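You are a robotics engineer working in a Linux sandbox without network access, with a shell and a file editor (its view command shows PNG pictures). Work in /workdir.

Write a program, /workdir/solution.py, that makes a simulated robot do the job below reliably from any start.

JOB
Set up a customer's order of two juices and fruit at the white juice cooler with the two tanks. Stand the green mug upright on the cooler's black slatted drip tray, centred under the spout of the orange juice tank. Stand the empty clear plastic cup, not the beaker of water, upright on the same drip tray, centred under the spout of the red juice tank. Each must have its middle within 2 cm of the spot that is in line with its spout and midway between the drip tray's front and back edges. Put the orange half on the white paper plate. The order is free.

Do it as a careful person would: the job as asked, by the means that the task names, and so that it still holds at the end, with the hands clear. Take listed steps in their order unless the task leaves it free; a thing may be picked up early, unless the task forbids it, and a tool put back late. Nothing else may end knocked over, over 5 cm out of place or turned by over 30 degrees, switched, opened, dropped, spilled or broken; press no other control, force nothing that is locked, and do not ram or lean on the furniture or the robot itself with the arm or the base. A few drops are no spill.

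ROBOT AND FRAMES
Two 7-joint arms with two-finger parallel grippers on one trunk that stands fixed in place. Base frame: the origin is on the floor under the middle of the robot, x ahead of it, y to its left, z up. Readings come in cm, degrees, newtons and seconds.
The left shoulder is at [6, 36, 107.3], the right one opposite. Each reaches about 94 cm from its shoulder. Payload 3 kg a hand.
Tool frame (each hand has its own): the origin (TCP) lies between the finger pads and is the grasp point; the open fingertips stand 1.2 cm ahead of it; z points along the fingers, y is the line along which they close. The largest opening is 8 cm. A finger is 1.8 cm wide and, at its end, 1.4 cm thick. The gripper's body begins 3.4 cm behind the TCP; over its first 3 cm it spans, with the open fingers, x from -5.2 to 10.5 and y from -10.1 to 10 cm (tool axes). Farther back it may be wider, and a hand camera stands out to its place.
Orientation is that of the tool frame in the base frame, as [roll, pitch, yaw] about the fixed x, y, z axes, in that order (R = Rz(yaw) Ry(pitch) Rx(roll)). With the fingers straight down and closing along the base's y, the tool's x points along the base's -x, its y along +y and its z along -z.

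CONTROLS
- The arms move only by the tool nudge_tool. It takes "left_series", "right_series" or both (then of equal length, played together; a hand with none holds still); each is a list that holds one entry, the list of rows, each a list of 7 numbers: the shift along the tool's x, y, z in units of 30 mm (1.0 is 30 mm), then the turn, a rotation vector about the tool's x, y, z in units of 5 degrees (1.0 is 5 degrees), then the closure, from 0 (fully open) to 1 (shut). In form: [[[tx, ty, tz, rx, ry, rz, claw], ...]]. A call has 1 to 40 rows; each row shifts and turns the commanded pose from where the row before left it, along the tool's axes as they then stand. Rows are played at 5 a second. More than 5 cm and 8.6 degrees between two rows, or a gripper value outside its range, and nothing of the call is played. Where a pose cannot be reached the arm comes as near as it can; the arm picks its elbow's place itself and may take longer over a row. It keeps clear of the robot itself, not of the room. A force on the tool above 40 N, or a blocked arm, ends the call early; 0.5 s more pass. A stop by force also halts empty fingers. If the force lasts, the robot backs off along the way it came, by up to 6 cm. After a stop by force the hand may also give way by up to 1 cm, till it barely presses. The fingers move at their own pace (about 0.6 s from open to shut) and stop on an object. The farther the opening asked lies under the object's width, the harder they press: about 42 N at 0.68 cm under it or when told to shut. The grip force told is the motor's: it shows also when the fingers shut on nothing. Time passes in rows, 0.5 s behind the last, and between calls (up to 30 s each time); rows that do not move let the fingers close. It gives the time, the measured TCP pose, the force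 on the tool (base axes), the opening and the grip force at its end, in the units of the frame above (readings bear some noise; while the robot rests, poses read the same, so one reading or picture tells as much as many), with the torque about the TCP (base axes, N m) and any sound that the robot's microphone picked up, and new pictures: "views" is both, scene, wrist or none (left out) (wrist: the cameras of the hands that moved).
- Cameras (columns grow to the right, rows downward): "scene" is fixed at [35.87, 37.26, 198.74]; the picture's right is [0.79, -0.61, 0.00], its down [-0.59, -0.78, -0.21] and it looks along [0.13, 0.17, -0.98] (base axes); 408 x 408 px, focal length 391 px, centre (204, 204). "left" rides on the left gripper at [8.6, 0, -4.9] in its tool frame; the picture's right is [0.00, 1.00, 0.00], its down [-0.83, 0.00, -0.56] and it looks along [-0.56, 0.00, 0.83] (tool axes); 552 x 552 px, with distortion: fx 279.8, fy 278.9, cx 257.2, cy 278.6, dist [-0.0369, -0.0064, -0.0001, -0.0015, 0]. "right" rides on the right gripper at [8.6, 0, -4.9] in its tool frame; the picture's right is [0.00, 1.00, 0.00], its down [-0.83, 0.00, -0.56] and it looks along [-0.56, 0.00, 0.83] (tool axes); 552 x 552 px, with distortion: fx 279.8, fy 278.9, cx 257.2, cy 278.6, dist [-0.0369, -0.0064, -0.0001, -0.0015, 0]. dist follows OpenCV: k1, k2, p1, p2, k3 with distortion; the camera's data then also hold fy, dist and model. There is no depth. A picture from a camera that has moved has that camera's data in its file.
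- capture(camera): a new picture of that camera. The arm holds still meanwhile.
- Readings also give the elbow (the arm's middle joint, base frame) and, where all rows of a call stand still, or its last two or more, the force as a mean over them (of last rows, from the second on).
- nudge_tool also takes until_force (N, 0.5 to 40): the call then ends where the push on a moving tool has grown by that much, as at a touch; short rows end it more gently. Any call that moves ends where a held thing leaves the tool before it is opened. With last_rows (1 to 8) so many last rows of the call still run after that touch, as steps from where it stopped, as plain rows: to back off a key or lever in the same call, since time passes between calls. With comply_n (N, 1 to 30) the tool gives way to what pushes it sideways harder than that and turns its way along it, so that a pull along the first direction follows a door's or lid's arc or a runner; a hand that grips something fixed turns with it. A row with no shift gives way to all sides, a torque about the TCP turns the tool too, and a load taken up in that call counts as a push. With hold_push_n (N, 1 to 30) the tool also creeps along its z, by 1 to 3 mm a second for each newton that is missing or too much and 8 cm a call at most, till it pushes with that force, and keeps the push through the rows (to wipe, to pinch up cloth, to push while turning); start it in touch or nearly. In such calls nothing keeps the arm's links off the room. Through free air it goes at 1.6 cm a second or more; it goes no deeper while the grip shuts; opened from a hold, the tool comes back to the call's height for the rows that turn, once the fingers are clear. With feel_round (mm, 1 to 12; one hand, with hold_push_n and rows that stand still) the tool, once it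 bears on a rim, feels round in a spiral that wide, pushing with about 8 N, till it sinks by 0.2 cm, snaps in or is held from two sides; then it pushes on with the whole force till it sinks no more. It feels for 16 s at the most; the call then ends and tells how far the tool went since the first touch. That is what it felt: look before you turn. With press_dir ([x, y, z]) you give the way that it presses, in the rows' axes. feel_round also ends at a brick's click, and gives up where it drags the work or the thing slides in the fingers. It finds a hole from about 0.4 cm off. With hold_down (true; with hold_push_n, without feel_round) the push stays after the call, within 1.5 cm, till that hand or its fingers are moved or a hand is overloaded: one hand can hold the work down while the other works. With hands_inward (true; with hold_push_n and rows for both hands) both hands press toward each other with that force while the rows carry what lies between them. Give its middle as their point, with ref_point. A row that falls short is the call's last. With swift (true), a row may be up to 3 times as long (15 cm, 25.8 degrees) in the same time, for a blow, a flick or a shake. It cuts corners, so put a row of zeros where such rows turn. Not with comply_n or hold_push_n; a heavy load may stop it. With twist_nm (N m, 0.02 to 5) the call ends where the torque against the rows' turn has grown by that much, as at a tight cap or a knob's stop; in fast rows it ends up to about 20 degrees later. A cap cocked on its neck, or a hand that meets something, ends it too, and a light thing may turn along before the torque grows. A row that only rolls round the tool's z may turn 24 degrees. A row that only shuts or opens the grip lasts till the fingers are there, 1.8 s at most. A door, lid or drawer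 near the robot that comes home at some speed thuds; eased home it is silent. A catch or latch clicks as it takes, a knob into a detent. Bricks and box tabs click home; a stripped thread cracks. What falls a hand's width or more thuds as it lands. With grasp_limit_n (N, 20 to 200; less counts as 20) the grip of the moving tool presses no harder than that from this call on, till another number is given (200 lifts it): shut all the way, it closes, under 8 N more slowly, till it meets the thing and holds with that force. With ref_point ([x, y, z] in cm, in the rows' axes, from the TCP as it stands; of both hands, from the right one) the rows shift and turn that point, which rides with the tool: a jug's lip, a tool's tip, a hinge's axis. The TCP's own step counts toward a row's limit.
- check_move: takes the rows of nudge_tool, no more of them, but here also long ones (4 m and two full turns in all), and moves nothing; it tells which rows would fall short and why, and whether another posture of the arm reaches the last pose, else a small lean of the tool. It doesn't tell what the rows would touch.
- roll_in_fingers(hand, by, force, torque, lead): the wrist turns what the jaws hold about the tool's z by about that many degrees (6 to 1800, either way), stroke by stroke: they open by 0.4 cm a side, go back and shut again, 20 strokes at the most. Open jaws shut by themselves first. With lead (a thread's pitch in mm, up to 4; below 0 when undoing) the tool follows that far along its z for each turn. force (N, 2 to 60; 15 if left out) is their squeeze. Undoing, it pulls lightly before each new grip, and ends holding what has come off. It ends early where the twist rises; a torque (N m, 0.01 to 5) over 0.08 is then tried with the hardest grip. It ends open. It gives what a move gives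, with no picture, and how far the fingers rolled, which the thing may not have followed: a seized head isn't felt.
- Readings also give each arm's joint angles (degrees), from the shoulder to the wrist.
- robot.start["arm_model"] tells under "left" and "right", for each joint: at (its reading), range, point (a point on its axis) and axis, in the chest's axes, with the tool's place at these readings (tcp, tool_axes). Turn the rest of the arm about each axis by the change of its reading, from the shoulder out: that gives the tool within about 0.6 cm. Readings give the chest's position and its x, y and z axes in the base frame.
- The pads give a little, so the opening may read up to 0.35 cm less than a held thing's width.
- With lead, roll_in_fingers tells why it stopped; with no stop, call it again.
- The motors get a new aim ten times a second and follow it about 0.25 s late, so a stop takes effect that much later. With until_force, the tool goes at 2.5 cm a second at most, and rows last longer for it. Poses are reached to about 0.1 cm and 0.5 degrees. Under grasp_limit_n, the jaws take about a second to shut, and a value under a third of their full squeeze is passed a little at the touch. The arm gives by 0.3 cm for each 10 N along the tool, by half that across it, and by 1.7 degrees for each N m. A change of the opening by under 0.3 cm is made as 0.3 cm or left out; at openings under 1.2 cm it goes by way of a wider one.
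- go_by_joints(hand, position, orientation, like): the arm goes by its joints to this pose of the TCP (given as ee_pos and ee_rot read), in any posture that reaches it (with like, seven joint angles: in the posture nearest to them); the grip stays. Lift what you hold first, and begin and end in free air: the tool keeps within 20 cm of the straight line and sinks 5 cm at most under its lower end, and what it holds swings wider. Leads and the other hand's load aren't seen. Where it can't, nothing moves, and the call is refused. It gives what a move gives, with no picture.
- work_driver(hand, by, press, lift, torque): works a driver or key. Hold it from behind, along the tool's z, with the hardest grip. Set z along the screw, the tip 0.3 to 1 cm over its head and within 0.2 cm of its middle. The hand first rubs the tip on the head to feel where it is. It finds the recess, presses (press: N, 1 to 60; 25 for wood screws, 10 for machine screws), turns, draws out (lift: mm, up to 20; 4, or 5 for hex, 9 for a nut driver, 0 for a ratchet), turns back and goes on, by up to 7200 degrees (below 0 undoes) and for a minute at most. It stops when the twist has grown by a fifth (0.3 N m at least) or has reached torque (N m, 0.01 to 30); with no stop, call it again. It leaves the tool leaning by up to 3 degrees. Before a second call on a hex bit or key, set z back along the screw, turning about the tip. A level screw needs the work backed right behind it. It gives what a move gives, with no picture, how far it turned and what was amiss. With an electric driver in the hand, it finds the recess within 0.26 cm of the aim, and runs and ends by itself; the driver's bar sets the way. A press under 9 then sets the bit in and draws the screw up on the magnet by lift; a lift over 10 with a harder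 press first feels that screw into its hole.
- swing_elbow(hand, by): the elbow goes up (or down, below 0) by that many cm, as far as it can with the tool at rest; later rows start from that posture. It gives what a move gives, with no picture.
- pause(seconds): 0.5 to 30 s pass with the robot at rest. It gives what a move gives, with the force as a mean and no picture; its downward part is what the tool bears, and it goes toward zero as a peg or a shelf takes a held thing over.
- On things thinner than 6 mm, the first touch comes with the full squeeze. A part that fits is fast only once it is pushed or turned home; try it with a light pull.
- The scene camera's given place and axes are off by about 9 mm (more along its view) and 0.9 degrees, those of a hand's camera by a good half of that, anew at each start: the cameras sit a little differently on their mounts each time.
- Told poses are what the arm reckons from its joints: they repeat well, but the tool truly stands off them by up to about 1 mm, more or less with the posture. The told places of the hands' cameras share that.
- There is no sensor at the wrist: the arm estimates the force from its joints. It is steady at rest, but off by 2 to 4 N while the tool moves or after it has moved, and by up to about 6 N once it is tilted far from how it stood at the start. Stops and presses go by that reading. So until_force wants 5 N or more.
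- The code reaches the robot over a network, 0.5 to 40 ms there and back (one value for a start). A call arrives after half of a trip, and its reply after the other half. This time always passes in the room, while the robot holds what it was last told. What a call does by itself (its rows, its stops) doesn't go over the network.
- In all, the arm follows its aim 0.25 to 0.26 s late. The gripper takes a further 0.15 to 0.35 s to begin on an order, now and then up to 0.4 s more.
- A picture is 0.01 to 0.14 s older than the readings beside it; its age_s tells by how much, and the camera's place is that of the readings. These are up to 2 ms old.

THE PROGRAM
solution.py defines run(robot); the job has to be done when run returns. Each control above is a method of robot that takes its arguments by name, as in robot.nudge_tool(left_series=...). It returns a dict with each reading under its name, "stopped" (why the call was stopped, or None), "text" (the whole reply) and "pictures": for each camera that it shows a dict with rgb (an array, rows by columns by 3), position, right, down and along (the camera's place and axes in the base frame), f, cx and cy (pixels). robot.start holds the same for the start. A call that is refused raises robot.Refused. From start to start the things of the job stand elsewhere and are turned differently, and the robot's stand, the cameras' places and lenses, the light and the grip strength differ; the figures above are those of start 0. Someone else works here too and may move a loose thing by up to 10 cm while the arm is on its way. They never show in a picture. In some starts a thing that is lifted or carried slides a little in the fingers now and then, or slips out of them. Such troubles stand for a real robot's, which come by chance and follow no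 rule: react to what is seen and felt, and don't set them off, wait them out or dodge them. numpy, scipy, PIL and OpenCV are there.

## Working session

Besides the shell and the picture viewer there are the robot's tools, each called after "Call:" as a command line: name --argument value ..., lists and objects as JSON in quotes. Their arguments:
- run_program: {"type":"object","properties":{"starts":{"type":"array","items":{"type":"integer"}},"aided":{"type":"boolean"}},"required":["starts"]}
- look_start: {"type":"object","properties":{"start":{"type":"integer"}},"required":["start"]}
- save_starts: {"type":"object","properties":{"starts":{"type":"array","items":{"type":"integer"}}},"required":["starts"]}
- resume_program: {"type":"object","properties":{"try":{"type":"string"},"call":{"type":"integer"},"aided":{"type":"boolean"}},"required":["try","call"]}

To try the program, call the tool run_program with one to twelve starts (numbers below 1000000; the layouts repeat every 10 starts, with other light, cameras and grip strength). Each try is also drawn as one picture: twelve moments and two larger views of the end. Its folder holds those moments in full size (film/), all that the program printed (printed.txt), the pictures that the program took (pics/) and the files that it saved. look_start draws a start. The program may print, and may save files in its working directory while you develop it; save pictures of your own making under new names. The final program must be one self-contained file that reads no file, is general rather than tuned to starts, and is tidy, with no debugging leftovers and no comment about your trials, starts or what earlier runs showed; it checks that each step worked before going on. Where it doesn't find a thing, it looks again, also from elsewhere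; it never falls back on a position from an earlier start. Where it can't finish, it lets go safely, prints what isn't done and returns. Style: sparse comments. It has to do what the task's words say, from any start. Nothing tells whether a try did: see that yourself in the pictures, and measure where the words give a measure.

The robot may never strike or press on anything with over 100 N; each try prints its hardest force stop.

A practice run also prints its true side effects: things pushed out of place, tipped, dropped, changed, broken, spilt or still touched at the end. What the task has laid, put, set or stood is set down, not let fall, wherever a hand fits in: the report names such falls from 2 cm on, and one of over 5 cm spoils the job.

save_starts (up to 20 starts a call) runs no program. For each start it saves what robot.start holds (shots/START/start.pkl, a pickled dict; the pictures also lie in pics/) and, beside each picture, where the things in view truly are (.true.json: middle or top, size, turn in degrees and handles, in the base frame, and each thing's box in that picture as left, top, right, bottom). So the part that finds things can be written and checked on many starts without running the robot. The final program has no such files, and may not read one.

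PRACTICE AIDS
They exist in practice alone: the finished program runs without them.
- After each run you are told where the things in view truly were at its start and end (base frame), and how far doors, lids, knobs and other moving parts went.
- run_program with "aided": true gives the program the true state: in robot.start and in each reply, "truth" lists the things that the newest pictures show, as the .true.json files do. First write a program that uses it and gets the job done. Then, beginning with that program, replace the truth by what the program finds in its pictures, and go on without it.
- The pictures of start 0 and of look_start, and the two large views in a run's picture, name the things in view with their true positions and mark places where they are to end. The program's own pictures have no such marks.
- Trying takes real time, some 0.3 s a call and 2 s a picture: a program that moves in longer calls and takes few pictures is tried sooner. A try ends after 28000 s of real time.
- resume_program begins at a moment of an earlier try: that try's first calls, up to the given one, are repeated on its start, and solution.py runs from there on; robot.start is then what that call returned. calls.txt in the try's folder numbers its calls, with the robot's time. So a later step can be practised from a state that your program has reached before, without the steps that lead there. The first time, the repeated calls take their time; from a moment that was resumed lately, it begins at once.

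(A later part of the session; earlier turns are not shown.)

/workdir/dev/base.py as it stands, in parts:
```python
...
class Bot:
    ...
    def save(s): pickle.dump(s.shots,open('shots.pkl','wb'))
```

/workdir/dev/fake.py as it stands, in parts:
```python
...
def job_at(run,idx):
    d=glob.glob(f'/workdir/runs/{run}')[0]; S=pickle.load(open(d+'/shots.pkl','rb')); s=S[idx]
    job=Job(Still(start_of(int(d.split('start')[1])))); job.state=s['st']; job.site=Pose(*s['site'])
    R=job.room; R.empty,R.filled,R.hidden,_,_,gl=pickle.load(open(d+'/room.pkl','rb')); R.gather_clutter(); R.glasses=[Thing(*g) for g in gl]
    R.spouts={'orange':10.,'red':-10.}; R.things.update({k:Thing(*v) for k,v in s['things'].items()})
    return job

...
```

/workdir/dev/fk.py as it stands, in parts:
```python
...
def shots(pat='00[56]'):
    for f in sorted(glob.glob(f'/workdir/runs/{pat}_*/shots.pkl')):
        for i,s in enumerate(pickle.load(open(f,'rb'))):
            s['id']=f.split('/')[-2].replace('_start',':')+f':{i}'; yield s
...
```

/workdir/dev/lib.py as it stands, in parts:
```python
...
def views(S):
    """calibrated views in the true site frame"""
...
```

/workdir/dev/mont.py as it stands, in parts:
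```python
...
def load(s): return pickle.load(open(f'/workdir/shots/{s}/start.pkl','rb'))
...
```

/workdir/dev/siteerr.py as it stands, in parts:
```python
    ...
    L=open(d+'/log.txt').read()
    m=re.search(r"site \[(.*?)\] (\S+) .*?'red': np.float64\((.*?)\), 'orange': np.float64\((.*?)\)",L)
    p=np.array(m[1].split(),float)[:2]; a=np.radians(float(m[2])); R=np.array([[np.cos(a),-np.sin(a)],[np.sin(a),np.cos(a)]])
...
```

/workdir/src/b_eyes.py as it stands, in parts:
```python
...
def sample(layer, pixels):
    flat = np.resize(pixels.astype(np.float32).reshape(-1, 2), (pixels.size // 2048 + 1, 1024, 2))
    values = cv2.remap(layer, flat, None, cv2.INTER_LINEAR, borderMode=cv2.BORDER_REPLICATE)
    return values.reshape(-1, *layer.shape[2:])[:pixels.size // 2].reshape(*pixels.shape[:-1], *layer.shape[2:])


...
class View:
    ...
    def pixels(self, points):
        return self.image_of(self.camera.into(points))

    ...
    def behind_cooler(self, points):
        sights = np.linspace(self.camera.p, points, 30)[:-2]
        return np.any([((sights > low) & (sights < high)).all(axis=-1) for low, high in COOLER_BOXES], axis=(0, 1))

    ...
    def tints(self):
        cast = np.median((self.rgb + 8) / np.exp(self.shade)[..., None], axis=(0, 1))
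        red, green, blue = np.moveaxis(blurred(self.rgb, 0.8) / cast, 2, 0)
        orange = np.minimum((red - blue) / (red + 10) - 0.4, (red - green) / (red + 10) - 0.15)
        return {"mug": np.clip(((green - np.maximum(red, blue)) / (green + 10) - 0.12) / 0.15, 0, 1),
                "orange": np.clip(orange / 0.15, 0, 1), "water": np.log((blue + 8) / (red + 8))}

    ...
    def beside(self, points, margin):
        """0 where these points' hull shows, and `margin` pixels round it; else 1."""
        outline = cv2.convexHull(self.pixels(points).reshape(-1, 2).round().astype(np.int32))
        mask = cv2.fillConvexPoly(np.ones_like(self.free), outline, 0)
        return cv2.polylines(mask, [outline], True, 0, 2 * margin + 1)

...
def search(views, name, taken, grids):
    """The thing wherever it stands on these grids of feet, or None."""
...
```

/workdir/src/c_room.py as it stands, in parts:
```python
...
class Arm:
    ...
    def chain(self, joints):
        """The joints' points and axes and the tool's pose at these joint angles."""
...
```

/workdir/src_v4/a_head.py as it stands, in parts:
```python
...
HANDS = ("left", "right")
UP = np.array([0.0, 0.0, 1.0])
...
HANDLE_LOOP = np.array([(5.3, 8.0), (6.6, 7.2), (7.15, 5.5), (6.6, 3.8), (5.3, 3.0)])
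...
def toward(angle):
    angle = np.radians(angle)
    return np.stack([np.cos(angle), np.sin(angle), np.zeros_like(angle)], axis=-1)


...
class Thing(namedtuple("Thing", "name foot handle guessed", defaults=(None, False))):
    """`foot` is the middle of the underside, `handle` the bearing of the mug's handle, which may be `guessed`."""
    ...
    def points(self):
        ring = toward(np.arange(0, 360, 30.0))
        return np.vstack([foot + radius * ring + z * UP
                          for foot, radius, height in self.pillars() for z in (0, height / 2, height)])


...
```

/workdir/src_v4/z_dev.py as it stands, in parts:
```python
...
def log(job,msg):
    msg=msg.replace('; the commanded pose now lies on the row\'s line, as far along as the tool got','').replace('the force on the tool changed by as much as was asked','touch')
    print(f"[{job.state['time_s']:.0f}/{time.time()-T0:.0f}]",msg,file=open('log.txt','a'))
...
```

View /workdir/runs/021_start151/film.png

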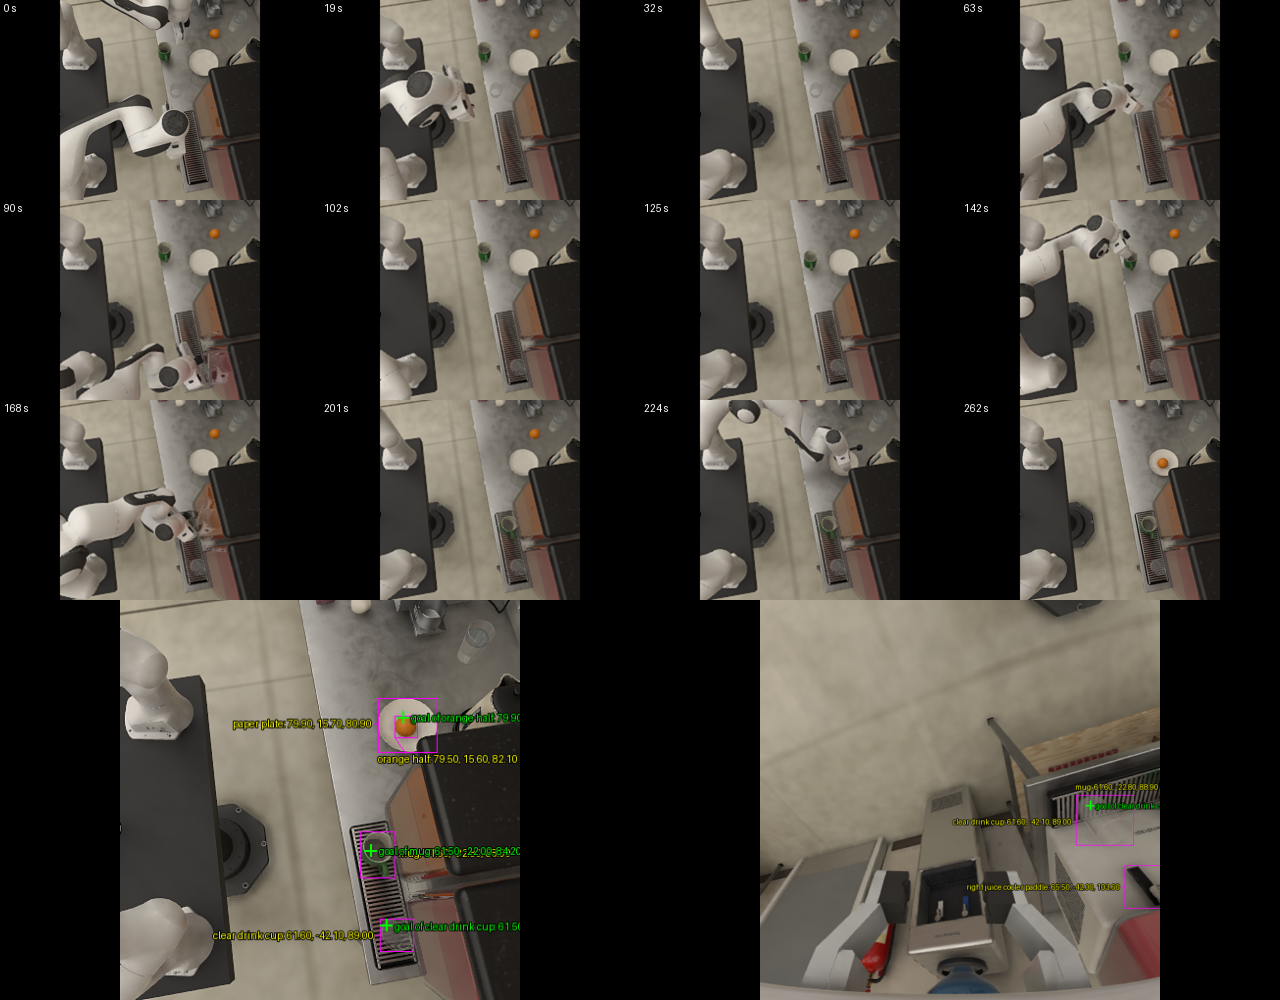

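```bash
cd /workdir/dev; cat > t41.py <<'E'
from fake import *
import re
np.set_printoptions(precision=1,suppress=True,linewidth=200)
job=job_at('021_start151',17)
out=[]
for f in sorted(glob.glob('/workdir/runs/02[01]_*/log.txt')):
    for l in open(f):
        m=re.search(r'UNWIND (\w+) (\[.*?\]) -> (\[.*?\])(.*)',l)
        if m:
            a=job.arms[HANDS.index(m[1])]; q0,q1=np.array(eval(m[2])),np.array(eval(m[3]))
            if 'blocked' in m[4]: q1=np.array([-48.0, -26.6, -2.4, 129.6, -1.1, 77.1, -29.8])
            T=np.array([a.chain(q)[2].p for q in np.linspace(q0,q1,30)]); L=np.linspace(T[0],T[-1],30)
            out.append((np.linalg.norm(T[:,None]-L,axis=-1).min(axis=1).max(),min(T[0,2],T[-1,2])-T[:,2].min(),np.abs(q1-q0).max(),f.split('/')[-2],m[4][:30]))
out.sort(reverse=True); print(len(out))
for o in out[:25]: print('%.1f sink %.1f dq %.0f %s %s'%o)
print(np.percentile([o[2] for o in out],[10,50,75,90]))
E
python3 t41.py; grep -v "rows ->" ../runs/021_start184/log.txt | cut -c1-230 | sed -n 14,70p
```

```text
124
25.2 sink 24.2 dq 130 021_start151  
25.0 sink 24.1 dq 131 021_start151  
24.9 sink 24.1 dq 130 021_start151  stopped (right hand): the arm
24.8 sink 23.9 dq 130 021_start151  stopped (right hand): the arm
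13.9 sink 0.0 dq 96 020_start164  
13.3 sink 0.0 dq 94 020_start154  
12.4 sink 0.0 dq 92 020_start144  
9.3 sink 0.0 dq 82 021_start184  
6.7 sink 3.9 dq 45 021_start156  
6.3 sink 0.0 dq 179 021_start156  
4.8 sink 0.0 dq 66 020_start157  
4.6 sink 0.0 dq 64 021_start151  
4.3 sink 0.0 dq 63 021_start174  
4.2 sink 0.0 dq 63 020_start140  
4.2 sink 0.0 dq 62 021_start197  
4.0 sink 0.0 dq 61 021_start184  
3.7 sink 0.0 dq 44 020_start177  
3.6 sink 0.0 dq 41 020_start177  
3.6 sink 0.0 dq 40 020_start177  
3.2 sink 0.0 dq 60 020_start140  
3.0 sink 0.0 dq 55 020_start127  
2.8 sink 0.0 dq 54 020_start146  
2.6 sink 0.0 dq 53 021_start150  
2.6 sink 0.0 dq 53 021_start155  
2.6 sink 0.0 dq 52 021_start207  
[23.1 36.5 48.3 62.8]
[71/218]     choose(cup) -> (<right cup [ 2.1 33.8 80. ] h None (30, 1, False) 0.0->15.0>, (P[-1.4 33.4 99. ], P[ 0.1 37.1 99. ]))
[76/226]     update(cup, view11) -> 0.20 now [ 1.91 33.77 80.  ] h None miss 44.01
[80/236]   approach(cup) -> <right cup [ 1.9 33.8 80. ] h None (30, 1, False) 0.0->15.0>
[86/252]   pick_up(<right cup [ 1.9 33.8 80. ] h None (30, 1, False) 0.0->15.0>) -> None
[103/308]       POSTURE off 42 gap 6.8 q [-40.  -0.  47. 151.  49.  -2. -56.] pred [-81.   1.  88. 152.  40.  -4. -49.] True
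[107/321]   carry(<right cup [ 1.9 33.8 80. ] h None (30, 1, False) 0.0->15.0>, [31]) -> None
[110/330]       POSTURE off 2 gap 1.4 q [-43.   6.  43. 146.  73.  -0. -91.] pred [-43.   7.  43. 145.  74.  -1. -93.] True
[110/330]   lower -> -0.13
[111/333]       POSTURE off 0 gap 1.4 q [-43.   6.  43. 146.  73.  -0. -91.] pred [-43.   6.  43. 146.  73.  -0. -91.] True
[113/336]   let_go(<right cup [ 1.9 33.8 80. ] h None (30, 1, False) 0.0->15.0>) -> None
[113/338]   update(cup, view13, 5.00) -> 0.21 now [-0.21 -9.97 84.2 ] h None miss 0.21
[113/338] transfer(cup) -> None
[120/359]       UNWIND right [-74.7, -28.8, 19.5, 129.6, 9.1, 77.8, -39.5] -> [-47.1, -26.8, -3.2, 129.7, -1.3, 77.1, -29.7] 
[121/359]     choose(mug) -> (<left mug [10.9 27.  80. ] h -85.0 (38, -1, False) -75.0->-45.0>, (P[ -8.4  66.5 108.4], P[ 7.  28.  98.9]))
[130/379]     update(mug, view14) -> 0.81 now [11.24 27.73 80.  ] h -85.0 miss 21.41
[134/390]   approach(mug) -> <left mug [11.2 27.7 80. ] h -85.0 (38, -1, False) -75.0->-45.0>
[138/401]   pick_up(<left mug [11.2 27.7 80. ] h -85.0 (38, -1, False) -75.0->-45.0>) -> None
[153/449]   carry(<left mug [11.2 27.7 80. ] h -85.0 (38, -1, False) -75.0->-45.0>, [26]) -> None
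[156/458]   lower -> 0.23
[159/466]   let_go(<left mug [11.2 27.7 80. ] h -85.0 (38, -1, False) -75.0->-45.0>) -> None
[159/468]   update(mug, view16, 5.00) -> 0.93 now [-0.   10.03 84.2 ] h 35.0 miss 1.91
[159/468] transfer(mug) -> None
[167/493]       UNWIND left [35.3, -66.1, -52.3, 124.9, -48.0, 103.3, 13.7] -> [-46.9, -26.8, -3.2, 129.6, -1.6, 77.3, -29.5] 
[170/493]     choose(mug) -> (<right mug [-0.  10.  84.2] h 35.0 (38, -1, False) -30.0->0.0>, (P[-15.8 -10.4 108.8], P[-6.9 10.  99.6]))
[175/505]     update(mug, view17) -> 0.75 now [-0.5  10.59 84.2 ] h 35.0 miss 1.99
[178/513]   approach(mug) -> <right mug [-0.5 10.6 84.2] h 35.0 (38, -1, False) -30.0->0.0>
[182/523]   pick_up(<right mug [-0.5 10.6 84.2] h 35.0 (38, -1, False) -30.0->0.0>) -> None
[190/549]   lower -> 0.17
[193/556]       let_go(<right mug [-0.5 10.6 84.2] h 35.0 (38, -1, False) -30.0->0.0>) -> None
[193/556]     take_back(<right mug [-0.5 10.6 84.2] h 35.0 (38, -1, False) -30.0->0.0>, (P[-2.2  7.6 94.5], P[-0.4  5.6 94.5])) -> None
[193/556]   carry(<right mug [-0.5 10.6 84.2] h 35.0 (38, -1, False) -30.0->0.0>, (P[-2.2  7.6 94.5], P[-0.4  5.6 94.5])) TROUBLE the mug could not be carried through (stopped in row 8 (right hand): touch)
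[193/556] transfer(mug) TROUBLE the mug could not be carried through (stopped in row 8 (right hand): touch)
[195/563]   look([-0.5 10.7 87.2], 0, (30, 20, 40), 28) -> view19
[195/563]   update(mug, view19) -> 0.48 now [-7.00e-02  1.04e+01  8.42e+01] h -70.0 miss 1.50
[195/563] look_for(mug) -> None
[201/576]     choose(orange) -> (<left orange [32.9 55.4 80. ] h None (25, 0, True) -30.0->-30.0>, (P[  2.7  81.3 105.9], P[29.2 57.5 93.7]))
[211/599]     update(orange, view20) -> 0.31 now [33.16 55.56 80.  ] h None miss 29.36
[216/611]   approach(orange) -> <left orange [33.2 55.6 80. ] h None (25, 0, True) -30.0->-30.0>
[221/623]   pick_up(<left orange [33.2 55.6 80. ] h None (25, 0, True) -30.0->-30.0>) -> None
[235/666]   carry(<left orange [33.2 55.6 80. ] h None (25, 0, True) -30.0->-30.0>, [21]) -> None
[235/667]     update(plate, view22) -> 0.57 now [ 4.65 51.25 80.  ] h None miss 0.00
[235/667]   follow_plate(<left orange [33.2 55.6 80. ] h None (25, 0, True) -30.0->-30.0>, [21]) -> (<left orange [33.2 55.6 80. ] h None (25, 0, True) -30.0->-30.0>, [21])
[239/678]   lower -> 0.00
[242/685]   let_go(<left orange [33.2 55.6 80. ] h None (25, 0, True) -30.0->-30.0>) -> None
[242/686]   update(orange, view23, 5.00) -> 0.60 now [ 3.74 51.57 80.  ] h None miss 1.06
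[242/686] transfer(orange) -> None
[249/703]   look([ 4.2 51.4 83. ], 0, (10, 25, 0), 32) -> view24
[251/707]     look([ 4.7 51.2 83. ], 0, (10, 25, 0), 28) -> view25
[251/707]     update(plate, view25) -> 0.93 now [ 3.74 51.47 80.  ] h None miss 0.00
[251/707]   look_for(plate) -> None
[251/707] confirm((plate, orange), (10, 25, 0)) -> None
[255/716]   look([-0.1  0.2 87.2], 0, (30, 20, 40), 32) -> view26
[255/717] confirm((mug, cup), (30, 20, 40)) -> None
[263/737]       UNWIND left [13.8, -45.3, -47.4, 127.7, -31.5, 87.1, -2.1] -> [-47.2, -26.8, -3.0, 129.7, -1.6, 77.1, -29.7] 
[266/737] END cup 0.21 mug 1.50 orange 0.46
```

```bash
cd /workdir; cat src/b_eyes.py
```

```text
# ---------------------------------------------------------------- pictures

def blurred(image, sigma):
    return cv2.GaussianBlur(image, (0, 0), sigma)


def sample(layer, pixels):
    flat = np.resize(pixels.astype(np.float32).reshape(-1, 2), (pixels.size // 2048 + 1, 1024, 2))
    values = cv2.remap(layer, flat, None, cv2.INTER_LINEAR, borderMode=cv2.BORDER_REPLICATE)
    return values.reshape(-1, *layer.shape[2:])[:pixels.size // 2].reshape(*pixels.shape[:-1], *layer.shape[2:])


def normals_of(line):
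    """Unit vectors across a run of pixels."""
    along = np.gradient(line, axis=-2)
    return along[..., ::-1] * (1, -1) / (np.linalg.norm(along, axis=-1, keepdims=True) + 1e-9)


def polish(score, guess, scales):
    """Climbs to the nearest maximum of `score`."""
    simplex = np.vstack([guess, guess + np.diag(scales)])
    best = optimize.minimize(lambda values: -score(values), guess, method="Nelder-Mead",
                             options=dict(initial_simplex=simplex, xatol=0.01, fatol=1e-4))
    return best.x, -best.fun


class View:
    """A picture with its camera's lens and its pose in the given frame."""

    def __init__(self, picture, frame):
        self.rgb = picture["rgb"].astype(np.float32)
        self.shade = np.log(self.rgb.mean(axis=2) + 8)
        axes = np.column_stack([picture[key] for key in ("right", "down", "along")])
        self.camera = frame.relative(Pose(np.array(picture["position"]), axes))
        self.focus = np.array([picture["f"], picture.get("fy", picture["f"])])
        self.centre = np.array([picture["cx"], picture["cy"]])
        self.lens = picture.get("dist", np.zeros(5))
        self.free = np.zeros(self.shade.shape, np.float32)
        self.free[3:-3, 3:-3] = 1

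    def image_of(self, local):
        k1, k2, p1, p2, k3 = self.lens
        depth = np.maximum(local[..., 2], 0.01)
        x, y = np.clip(local[..., 0] / depth, -9, 9), np.clip(local[..., 1] / depth, -9, 9)
        square = np.minimum(x * x + y * y, 2.5)
        radial = 1 + square * (k1 + square * (k2 + square * k3))
        bent = np.stack([x * radial + 2 * p1 * x * y + p2 * (square + 2 * x * x),
                         y * radial + 2 * p2 * x * y + p1 * (square + 2 * y * y)], axis=-1)
        return bent * self.focus + self.centre

    def pixels(self, points):
        return self.image_of(self.camera.into(points))

    def sees(self, points):
        return sample(self.free, self.pixels(points)) > 0.5

    def behind_cooler(self, points):
        sights = np.linspace(self.camera.p, points, 30)[:-2]
        return np.any([((sights > low) & (sights < high)).all(axis=-1) for low, high in COOLER_BOXES], axis=(0, 1))

    def grain(self):
        """How the edges and lines run at each pixel, as a doubled angle; faint ones count nearly in full."""
        dy, dx = np.gradient(blurred(self.shade, 0.85))
        noise = np.percentile(dx * dx + dy * dy, 35)
        tensor = blurred(np.dstack([dx * dx - dy * dy, 2 * dx * dy, dx * dx + dy * dy]), 1.4)
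        return tensor[..., :2] / (tensor[..., 2:] + noise) * self.free[..., None]

    def tints(self):
        cast = np.median((self.rgb + 8) / np.exp(self.shade)[..., None], axis=(0, 1))
        red, green, blue = np.moveaxis(blurred(self.rgb, 0.8) / cast, 2, 0)
        orange = np.minimum((red - blue) / (red + 10) - 0.4, (red - green) / (red + 10) - 0.15)
        return {"mug": np.clip(((green - np.maximum(red, blue)) / (green + 10) - 0.12) / 0.15, 0, 1),
                "orange": np.clip(orange / 0.15, 0, 1), "water": np.log((blue + 8) / (red + 8))}

    def follows(self, line):
        """How well the picture's edges follow each run of points."""
        at = self.pixels(line)
        x, y = np.moveaxis(normals_of(at), -1, 0)
        grain = sample(self.grain, at)
        return (grain[..., 0] * (x * x - y * y) + grain[..., 1] * 2 * x * y).mean(axis=-1)

    def shows(self, layer, points):
        return sample(layer * self.free, self.pixels(points)).mean(axis=-1)

    def beside(self, points, margin):
        """0 where these points' hull shows, and `margin` pixels round it; else 1."""
        outline = cv2.convexHull(self.pixels(points).reshape(-1, 2).round().astype(np.int32))
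        mask = cv2.fillConvexPoly(np.ones_like(self.free), outline, 0)
        return cv2.polylines(mask, [outline], True, 0, 2 * margin + 1)

    def mask_hand(self, pose, opening):
        for part in [*finger_parts(opening), box_points((-3, -5.5, -3.4), (2.9, 5.5, -3.0))]:
            self.free *= self.beside(pose.out(part), 4)


def camera_fix(view, pose, opening):
    """How a hand's camera really sits on its mount, from where the dark finger pads show, and how well that fits."""
    inner, outer = opening / 2 + 0.35, opening / 2 + 1.02
    corners = np.array([(0.96, inner, 0.85), (0.96, outer, 0.85), (0.96, outer, -0.61),
                        (-0.96, outer, -0.61), (-0.96, inner, -0.61)])
    pad = np.vstack([np.linspace(a, b, count + 2)[1:-1] for a, b, count in zip(corners, corners[1:], (4, 10, 10, 4))])
    pads = view.camera.into(pose.out(np.stack([pad, pad[::-1] * (1, -1, 1)])))
    across = normals_of(view.image_of(pads))

    def contrast(shade, local, reach):
        at = view.image_of(local)
        step = sample(shade, at + reach * across) - sample(shade, at - reach * across)
        return np.tanh(step / 0.8).mean(axis=-1)

    shifts = lattice(*[np.arange(-1.8, 1.81, 0.15)] * 3).reshape(-1, 1, 1, 3)
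    rough = contrast(blurred(view.shade, 2), pads - shifts, 4.0).min(axis=-1)
    shade = blurred(view.shade, 1)
    values, fit = polish(lambda v: contrast(shade, Pose(v[:3], about_z(v[3])).into(pads), 1.5).mean(),
                         np.r_[shifts[rough.argmax()].ravel(), 0.0], (0.08, 0.08, 0.08, 0.4))
    return Pose(values[:3], about_z(values[3])), fit


# ---------------------------------------------------------------- finding the cooler

def find_tray(views):
    """The cooler's frame, roughly, from the slats of its drip tray; None if they don't show."""
    cell = 0.25
    plane = lattice(np.arange(15, 125, cell), np.arange(-100, 100, cell), [TRAY_Z])[:, :, 0]
    ripples = []
    for view in views:
        shade = sample(view.shade, view.pixels(plane))
        ripples.append(np.clip(shade - blurred(shade, 2), -0.15, 0.15) * view.sees(plane))
    window = lattice(*[np.arange(-24.0, 25)] * 2, [0])[:, :, 0]
    best = (0.3, None)
    for heading in np.arange(-85.0, 86, 5):
        phase = (2 * np.pi / SLAT_PITCH * plane @ toward(heading + 90)).astype(np.float32)
        wave = np.dstack([np.cos(phase), np.sin(phase)])
        echoes = [blurred(ripple[..., None] * wave, 5)[::4, ::4] for ripple in ripples]
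        strength = np.linalg.norm(echoes, axis=-1).max(axis=0)
        beyond = (np.abs(window @ about_z(heading))[..., :2] - TRAY_HALF).max(axis=2)
        inside, around = beyond < -0.7, (beyond > 0.7) & (beyond < 4)
        fit = cv2.filter2D(np.tanh(strength / 0.03), -1, inside / inside.sum() - around / around.sum())
        if fit.max() > best[0]:
            best = fit.max(), Pose(plane[::4, ::4].reshape(-1, 3)[fit.argmax()] * (1, 1, 0), about_z(heading))
    return best[1]


def cooler_edges():
    """Pairs of points on the dark and the light side of the tray's and the paddles' edges."""
    back, side = TRAY_HALF
    edges = [((back, -16, TRAY_Z), (back, 16, TRAY_Z), (0.4, 0, 0)),
             ((-back, -16, TRAY_Z), (-back, 16, TRAY_Z), (0.3, 0, 0))]
    for sign in (1, -1):
        y = sign * SPOUT_SPREAD
        edges += [((-4, sign * side, TRAY_Z), (4, sign * side, TRAY_Z), (0, sign * 0.35, 0)),
                  ((PADDLE_X, y - 0.7, PADDLE_Z), (PADDLE_X, y + 0.7, PADDLE_Z), (0, 0, -0.4))]
        edges += [((PADDLE_X, y + flank, PADDLE_Z + 0.5), (PADDLE_X, y + flank, PADDLE_Z + 3), (0, lighter, 0))
                  for flank, lighter in ((1.1, 0.4), (-1.1, -0.4))]
    return np.array([[np.linspace(a, b, 8) + way * np.array(lighter) for a, b, lighter in edges] for way in (-1, 1)])


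def fit_cooler(view):
    """From a view of its front: the cooler's frame and the y of each juice's spout, or None."""
    def contrast(points):
        values = sample(shade, view.pixels(points))
        return np.tanh((values[..., 1, :, :] - values[..., 0, :, :]) / 0.5).mean(axis=(-1, -2))

    def frame(x, y, turn):
        return Pose(np.array([x, y, 0.0]), about_z(turn))

    def score(values):
        """The last value is a nod of the camera on its mount, which would otherwise pass for a change in distance."""
        nod = turned(np.radians(values[3]) * view.camera.R[:, 0])
        return contrast((frame(*values[:3]).out(edges) - view.camera.p) @ nod + view.camera.p)

    edges, shade, steps = cooler_edges(), blurred(view.shade, 1), (0.15, 0.15, 0.7, 0.3)
    shifts, fits = lattice(*[np.arange(-6, 6.1, 0.3)] * 2, [0]).reshape(-1, 1, 1, 1, 3), []
    for turn in np.arange(-7.5, 7.6, 1.5):
        rough = contrast(edges @ about_z(turn).T + shifts)
        fits.append(polish(score, np.r_[shifts[rough.argmax()].ravel()[:2], turn, 0.0], steps))
    values, fit = polish(score, max(fits, key=lambda found: found[1])[0], steps)
    site, yellowness = frame(*values[:3]), {}
    for y in (SPOUT_SPREAD, -SPOUT_SPREAD):
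        tank = site.out(box_points((1, y - 5, 110.5), (1, y + 5, 114)))
        if fit < 0.65 or not view.sees(tank).any():
            return None
        red, green, blue = np.median(sample(view.rgb, view.pixels(tank[view.sees(tank)])), axis=0)
        yellowness[y] = (green - blue) / (red + 1)
    if max(yellowness.values()) - min(yellowness.values()) < 0.08:
        return None
    return site, dict(zip(("red", "orange"), sorted(yellowness, key=yellowness.get)))


# ---------------------------------------------------------------- finding the things

def arc(feet, radius, height, middle, half, count):
    angles = np.asarray(middle)[..., None] + half * (np.arange(count) * 2 + 1 - count) / count
    return feet[:, None] + radius * toward(angles) + height * UP


def wall_outline(view, feet, low, high, height):
    """The two side lines of an upright cone, and the bearing and half the width of the wall that shows."""
    eye = view.camera.p - feet
    facing = bearing(eye.T)
    half = np.degrees(np.arccos(np.minimum((low + (high - low) * eye[:, 2] / height) / np.hypot(*eye[:, :2].T), 1)))
    part = np.linspace(0.15, 0.9, 6)[:, None]
    sides = [feet[:, None] + (low + (high - low) * part) * toward(facing + way * half)[:, None] + height * part * UP
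             for way in (1, -1)]
    return sides, facing, half


def vessel_fit(view, feet, low, high, height):
    sides = wall_outline(view, feet, low, high, height)[0]
    return 0.7 * view.follows(arc(feet, high, height, 0.0, 180, 28)) + 0.15 * sum(map(view.follows, sides))


def cup_fit(view, feet):
    """A faint rim and sides. From low down the base tells more than the rim; on the tray the cup lightens the slots."""
    _, height, ring = KINDS["cup"]
    edges = vessel_fit(view, feet, CUP_BASE, ring, height)
    sides, facing, half = wall_outline(view, feet, CUP_BASE, ring, height)
    if feet[0, 2] < TRAY_Z - 1:
        if view.camera.p[2] > COUNTER_Z + height + 15:
            return edges
        base = view.follows(arc(feet, CUP_BASE, 0.0, facing, 75, 10))
        return 0.5 * edges + 0.1 * sum(map(view.follows, sides)) + 0.3 * base
    pitch = int(SLAT_PITCH * view.focus[0] / np.linalg.norm(feet.mean(axis=0) - view.camera.p)) | 1
    slots = cv2.morphologyEx(blurred(view.shade, 0.7), cv2.MORPH_OPEN, np.ones((pitch, pitch)))

    def lightness(out):
        line = np.hstack([arc(feet, CUP_BASE + out, 0.0, facing, 75, 8),
                          arc(feet, CUP_BASE + 0.2 + out, 2.0, facing, 2 * half[:, None], 2)])
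        return sample(slots, view.pixels(line))

    return 0.6 * edges + 0.55 * np.tanh((lightness(-0.5) - lightness(0.5)) / 0.4).mean(axis=-1)


def beaker_fit(view, feet):
    """A taller clear vessel with a water surface that is bluer than what is round it."""
    _, height, ring = KINDS["beaker"]
    facing, blue = bearing((view.camera.p - feet).T), view.tints["water"]
    wall = np.hstack([arc(feet, CUP_BASE, z, facing, 60, 4) for z in (3.0, 5.5)])
    surface, around = (view.shows(blue, arc(feet, radius, WATER_LEVEL, 0.0, 180, 8)) for radius in (2.4, 5.0))
    water = np.tanh((surface - np.maximum(view.shows(blue, wall), around)) / 0.04)
    level = view.follows(arc(feet, 3.3, WATER_LEVEL, 0.0, 180, 20))
    base = view.follows(arc(feet, CUP_BASE, 0.0, facing, 75, 8))
    return 0.5 * vessel_fit(view, feet, CUP_BASE, ring, height) + 0.25 * level + 0.2 * base + 0.25 * water


def mug_fit(view, feet):
    """A rim over a green wall, with no green inside it."""
    radius, height, _ = KINDS["mug"]
    facing, green = bearing((view.camera.p - feet).T), view.tints["mug"]
    wall = np.hstack([arc(feet, radius, z, facing, 60, 5) for z in (3.0, 7.5)])
    colour = view.shows(green, wall) - view.shows(green, arc(feet, 2.6, height, 0.0, 180, 8))
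    return 0.5 * vessel_fit(view, feet, radius - 0.2, radius, height) + 0.5 * colour


def plate_fit(view, feet):
    """A rim that is lighter inside than outside, but for where the steel glares."""
    _, height, ring = KINDS["plate"]
    rim = arc(feet, ring, height, 0.0, 180, 32)
    seen = view.sees(rim)
    inside, outside = (sample(view.shade, view.pixels(arc(feet, ring + way, height, 0.0, 180, 32)))
                       for way in (-0.6, 0.6))
    lighter = np.tanh((inside - outside) / 0.15)
    lighter = (np.maximum(lighter, -0.4 * lighter) * seen).mean(axis=-1)
    return (view.follows(rim) + lighter) / 2 / np.maximum(seen.mean(axis=-1), 0.45)


def dome_outline(view, feet, radius):
    sight = feet - view.camera.p
    span = np.linalg.norm(sight, axis=1)[:, None, None]
    sight = sight[:, None] / span
    level = np.cross(sight, UP)
    level /= np.linalg.norm(level, axis=-1, keepdims=True) + 1e-9
    around = toward(np.arange(0, 360, 18.0))
    ball = around[:, :1] * level + around[:, 1:2] * np.cross(level, sight)
    ball = ball * np.sqrt(np.maximum(1 - (radius / span) ** 2, 0)) - sight * radius / span
    base = around[:, :1] * level + around[:, 1:2] * np.cross(UP, level)
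    return feet[:, None] + radius * np.where(ball[..., 2:] > 0, ball, base)


def orange_fit(view, feet):
    """Orange inside a dome's outline and not around it."""
    shows = [view.shows(view.tints["orange"], dome_outline(view, feet, KINDS["orange"].radius * scale))
             for scale in (0.5, 0.85, 0.97, 1.05, 1.2)]
    return sum(shows[:3]) / 3 - sum(shows[3:]) / 2


FITS = {"plate": plate_fit, "orange": orange_fit, "mug": mug_fit, "beaker": beaker_fit, "cup": cup_fit}
FOUND = {"plate": 0.48, "orange": 0.35, "mug": 0.45, "beaker": 0.3, "cup": 0.45}
SURE = {"plate": 0.5, "orange": 0.55, "mug": 0.72, "cup": 0.5}
COUNTER_GRID = lattice(np.arange(COUNTER_EDGE, 54, 0.4), np.arange(21, 102, 0.4), [COUNTER_Z])[:, :, 0]
TRAY_GRID = lattice(np.arange(-5, 3, 0.4), np.arange(-18, 18, 0.4), [TRAY_Z])[:, :, 0]


def fit_map(view, name, feet, taken):
    """The fit at each of these feet that no other thing has taken, and the share of the thing that would show there."""
    flat, kind = feet.reshape(-1, 3), KINDS[name]
    share = view.sees(arc(flat, kind.radius, kind.height, 0.0, 180, 12)).mean(axis=1)
    share[share < 0.3] = 0
    for other in taken:
        apart = np.linalg.norm((flat - other.foot)[:, :2], axis=1) - kind.radius - other.kind.radius
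        if name == "beaker":
            share[apart < 0.5] = 0
        elif "plate" not in (name, other.name):
            share[apart < -1.5] = 0
    fit = np.zeros(len(flat))
    if share.any():
        fit[share > 0] = FITS[name](view, flat[share > 0])
    return fit.reshape(feet.shape[:-1]), share.reshape(feet.shape[:-1])


def agreed_map(views, name, feet, taken):
    """The fit over several views; the near ones count most."""
    total, weight = 0.0, 0.25
    for view in views:
        fit, share = fit_map(view, name, feet, taken)
        share = share * np.minimum(45 / np.linalg.norm(feet - view.camera.p, axis=-1), 1.2) ** 3
        total, weight = total + ndimage.maximum_filter(fit * share, 3), weight + ndimage.maximum_filter(share, 3)
    return blurred(total / weight, 0.6)


def search(views, name, taken, grids):
    """The thing wherever it stands on these grids of feet, or None."""
    best = (FOUND[name], None)
    for feet in grids:
        score = agreed_map(views, name, feet, taken)
        if name == "cup" and feet is COUNTER_GRID:
            score[ndimage.maximum_filter(agreed_map(views, "beaker", feet, taken), 9) > score - 0.1] = 0
        if score.max() > best[0]:
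            best = score.max(), feet.reshape(-1, 3)[score.argmax()]
    if best[1] is None:
        return None
    return mug_at(views, best[1]) if name == "mug" else Thing(name, best[1])


def pinpoint(view, thing, reach, taken):
    """The thing as one close view shows it, within `reach` of where it should be, or None."""
    name, offsets = thing.name, np.arange(-reach, reach + 0.01, 0.25)
    around = thing.foot + lattice(offsets, offsets, [0]).reshape(-1, 3)
    on_tray = (np.abs(around[:, :2]) < TRAY_HALF).all(axis=1)
    on_counter = (around[:, 0] > COUNTER_EDGE) & (around[:, 1] > TRAY_HALF[1] + 2)
    best = (SURE[name], None)
    for feet, z in ((around[on_tray], TRAY_Z), (around[on_counter], COUNTER_Z)):
        feet[:, 2] = z
        fit = fit_map(view, name, feet, taken)[0] if len(feet) else np.zeros(1)
        if fit.max() > best[0] - 0.15:
            guess = feet[fit.argmax(), :2]
            place, top = polish(lambda xy: FITS[name](view, np.array([[*xy, z]]))[0], guess, (0.1, 0.1))
            if top > best[0]:
                best = top, np.array([*place, z])
    if best[1] is None:
        return None
    return mug_at([view], best[1], thing) if name == "mug" else Thing(name, best[1])


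def mug_at(views, foot, known=None):
    """The mug with its handle where green shows beside its body; where none does, as it was known."""
    bearings = np.arange(-180.0, 180, 5)
    loop = foot + toward(bearings)[:, None] * HANDLE_LOOP[:, :1] + HANDLE_LOOP[:, 1:] * UP
    loop = np.hstack([loop + aside * toward(bearings + 90)[:, None] for aside in (-0.45, 0, 0.45)])
    body, votes = Thing("mug", foot).points(), 0.0
    for view in views:
        green = sample((view.tints["mug"] - 0.25) * view.beside(body, 3) * view.free, view.pixels(loop))
        votes = votes + (green * ~view.behind_cooler(loop)).mean(axis=1)
    votes = ndimage.gaussian_filter1d(votes, 1.0, mode="wrap")
    if votes.max() > 0.2 or not known:
        return Thing("mug", foot, bearings[votes.argmax()], votes.max() <= 0.2)
    off = angle_between(bearings, known.handle)
    if np.linalg.norm(foot - known.foot) < 2 and votes[off < 15].max() > -0.08:
        return known._replace(foot=foot)
    return Thing("mug", foot, bearings[(votes - 0.002 * off).argmax()], True)


def bare_counter(view):
    """The pixels that show nothing but the steel top: smooth, of its hue and joined to its front strip."""
    top = box_points((COUNTER_EDGE + 1, 21, COUNTER_Z), (56, 112, COUNTER_Z), 3)
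    top = top[view.sees(top)]
    if len(top) < 20:
        return np.zeros_like(view.free)
    at = view.pixels(top)
    dy, dx = np.gradient(blurred(view.shade, 1.3))
    slope = np.hypot(dx, dy)
    hue = np.log(blurred(view.rgb, 2) + 8)
    hue -= hue.mean(axis=2, keepdims=True)
    smooth = ((slope < 0.008 + 2 * np.median(sample(slope, at))) & (view.free > view.beside(top, 6))
              & (np.linalg.norm(hue - np.median(sample(hue, at), axis=0), axis=2) < 0.12))
    smooth = ndimage.binary_opening(smooth, iterations=3)
    parts, _ = ndimage.label(smooth)
    column, row = at[top[:, 0] < max(top[:, 0].min() + 6, 14)].round().astype(int).T
    return ndimage.binary_dilation(np.isin(parts, parts[row, column]) & smooth, iterations=2).astype(np.float32)
```

```bash
cd /workdir/dev; sed -n 20,40p lib.py; cat mont.py; cat > t42.py <<'E'
from lib import *
S=pickle.load(open('/workdir/runs/021_start184/shots.pkl','rb')); V=views(S)
ims=[]
for i,foot in ((16,(0,10.03,84.2)),(17,(-.5,10.6,84.2)),(18,(-.5,10.6,84.2)),(19,(0,10.4,84.2))):
    v=V[i]; foot=np.array(foot,float)
    bearings = np.arange(-180.0, 180, 5)
    loop = foot + toward(bearings)[:, None] * HANDLE_LOOP[:, :1] + HANDLE_LOOP[:, 1:] * UP
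    loop = np.hstack([loop + aside * toward(bearings + 90)[:, None] for aside in (-0.45, 0, 0.45)])
    body=Thing("mug", foot).points()
    green = sample((v.tints["mug"] - 0.25) * v.beside(body, 3) * v.free, v.pixels(loop))
    votes=ndimage.gaussian_filter1d((green * ~v.behind_cooler(loop)).mean(axis=1),1,mode='wrap')
    print(i,dict(zip(bearings[::2].astype(int),votes[::2].round(2))))
    im=np.clip(v.rgb*1.2,0,255).astype(np.uint8).copy()
    for b,c in ((35,(255,0,0)),(-60,(0,0,255))):
        for p in v.pixels(loop[list(bearings).index(b)]): cv2.circle(im,tuple(p.round().astype(int)),1,c,-1)
    ims.append(im)
from PIL import Image
Image.fromarray(np.vstack([np.hstack(ims[:2]),np.hstack(ims[2:])])).save('/tmp/h184.png')
E
python3 t42.py | sed 's/np.int64//g; s/np.float64//g; s/np.float32//g; s/[()]//g'
```

```text
            v.camera=v.camera.then(fix[s['cam']]); v.hand=F.relative(hand_pose(s['st'],s['cam'])); v.mask_hand(v.hand,s['st'][s['cam']+'_width'])
        out.append(v)
    return out
NAMES={'mug':'mug','cup':'clear drink cup','orange':'orange half','plate':'paper plate'}
def truth(v,name):
    t=v.s['truth'][NAMES[name]]; F=Pose(*v.s['site'])
    c=F.into(np.array(t['centre'])); c[2]=t['foot_top_z'][0]
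    if name!='mug': return Thing(name,c)
    h=t['yaw']-bearing(F.R[:,0]); return Thing(name,c-1.9*toward(h),h)
def bgr(v): return np.ascontiguousarray(v.rgb[...,::-1].astype(np.uint8))
import pickle, cv2, numpy as np, sys
def load(s): return pickle.load(open(f'/workdir/shots/{s}/start.pkl','rb'))
def mont(ims, cols):
    h=max(i.shape[0] for i in ims); w=max(i.shape[1] for i in ims)
    rows=(len(ims)+cols-1)//cols
    M=np.zeros((rows*h,cols*w,3),np.uint8)
    for k,i in enumerate(ims):
        M[k//cols*h:k//cols*h+i.shape[0],k%cols*w:k%cols*w+i.shape[1]]=i
    return M
if __name__=='__main__':
    for cam in ['scene','left','right']:
        ims=[]
        for s in range(10):
            im=load(s)['pictures'][cam]['rgb'][...,::-1].copy()
            cv2.putText(im,str(s),(5,25),0,0.9,(0,0,255),2)
            ims.append(im)
        cv2.imwrite(f'/workdir/dev/m_{cam}.png',mont(ims,4))
16 {-180: -0.2, -170: -0.24, -160: -0.25, -150: -0.25, -140: -0.25, -130: -0.25, -120: -0.25, -110: -0.25, -100: -0.21, -90: -0.13, -80: -0.03, -70: -0.0, -60: -0.0, -50: 0.0, -40: 0.0, -30: 0.0, -20: 0.0, -10: 0.0, 0: 0.0, 10: 0.0, 20: 0.02, 30: 0.18, 40: 0.21, 50: 0.06, 60: -0.14, 70: -0.19, 80: -0.15, 90: -0.15, 100: -0.15, 110: -0.15, 120: -0.03, 130: 0.0, 140: 0.11, 150: 0.15, 160: 0.06, 170: -0.11}
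17 {-180: -0.04, -170: -0.13, -160: -0.21, -150: -0.25, -140: -0.25, -130: -0.25, -120: -0.25, -110: -0.25, -100: -0.25, -90: -0.23, -80: -0.17, -70: -0.07, -60: -0.01, -50: -0.0, -40: 0.0, -30: 0.0, -20: 0.0, -10: 0.0, 0: 0.0, 10: -0.0, 20: -0.0, 30: -0.03, 40: -0.12, 50: -0.21, 60: -0.25, 70: -0.25, 80: -0.25, 90: -0.25, 100: -0.25, 110: -0.25, 120: -0.24, 130: -0.18, 140: -0.09, 150: -0.01, 160: -0.0, 170: -0.0}
18 {-180: -0.06, -170: -0.18, -160: -0.24, -150: -0.25, -140: -0.25, -130: -0.25, -120: -0.25, -110: -0.25, -100: -0.25, -90: -0.21, -80: -0.14, -70: -0.04, -60: -0.0, -50: -0.0, -40: 0.0, -30: 0.0, -20: 0.0, -10: 0.0, 0: 0.0, 10: 0.0, 20: 0.0, 30: 0.0, 40: -0.02, 50: -0.12, 60: -0.21, 70: -0.24, 80: -0.19, 90: -0.15, 100: -0.15, 110: -0.15, 120: -0.15, 130: -0.18, 140: -0.18, 150: -0.11, 160: -0.06, 170: -0.01}
19 {-180: 0.0, -170: -0.01, -160: -0.07, -150: -0.12, -140: -0.09, -130: -0.05, -120: -0.05, -110: -0.05, -100: -0.07, -90: -0.14, -80: 0.07, -70: 0.44, -60: 0.25, -50: 0.05, -40: 0.0, -30: -0.0, -20: 0.0, -10: 0.0, 0: 0.0, 10: 0.0, 20: -0.0, 30: -0.0, 40: -0.02, 50: -0.11, 60: -0.19, 70: -0.24, 80: -0.25, 90: -0.25, 100: -0.25, 110: -0.25, 120: -0.25, 130: -0.24, 140: -0.18, 150: -0.12, 160: -0.05, 170: -0.01}
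```

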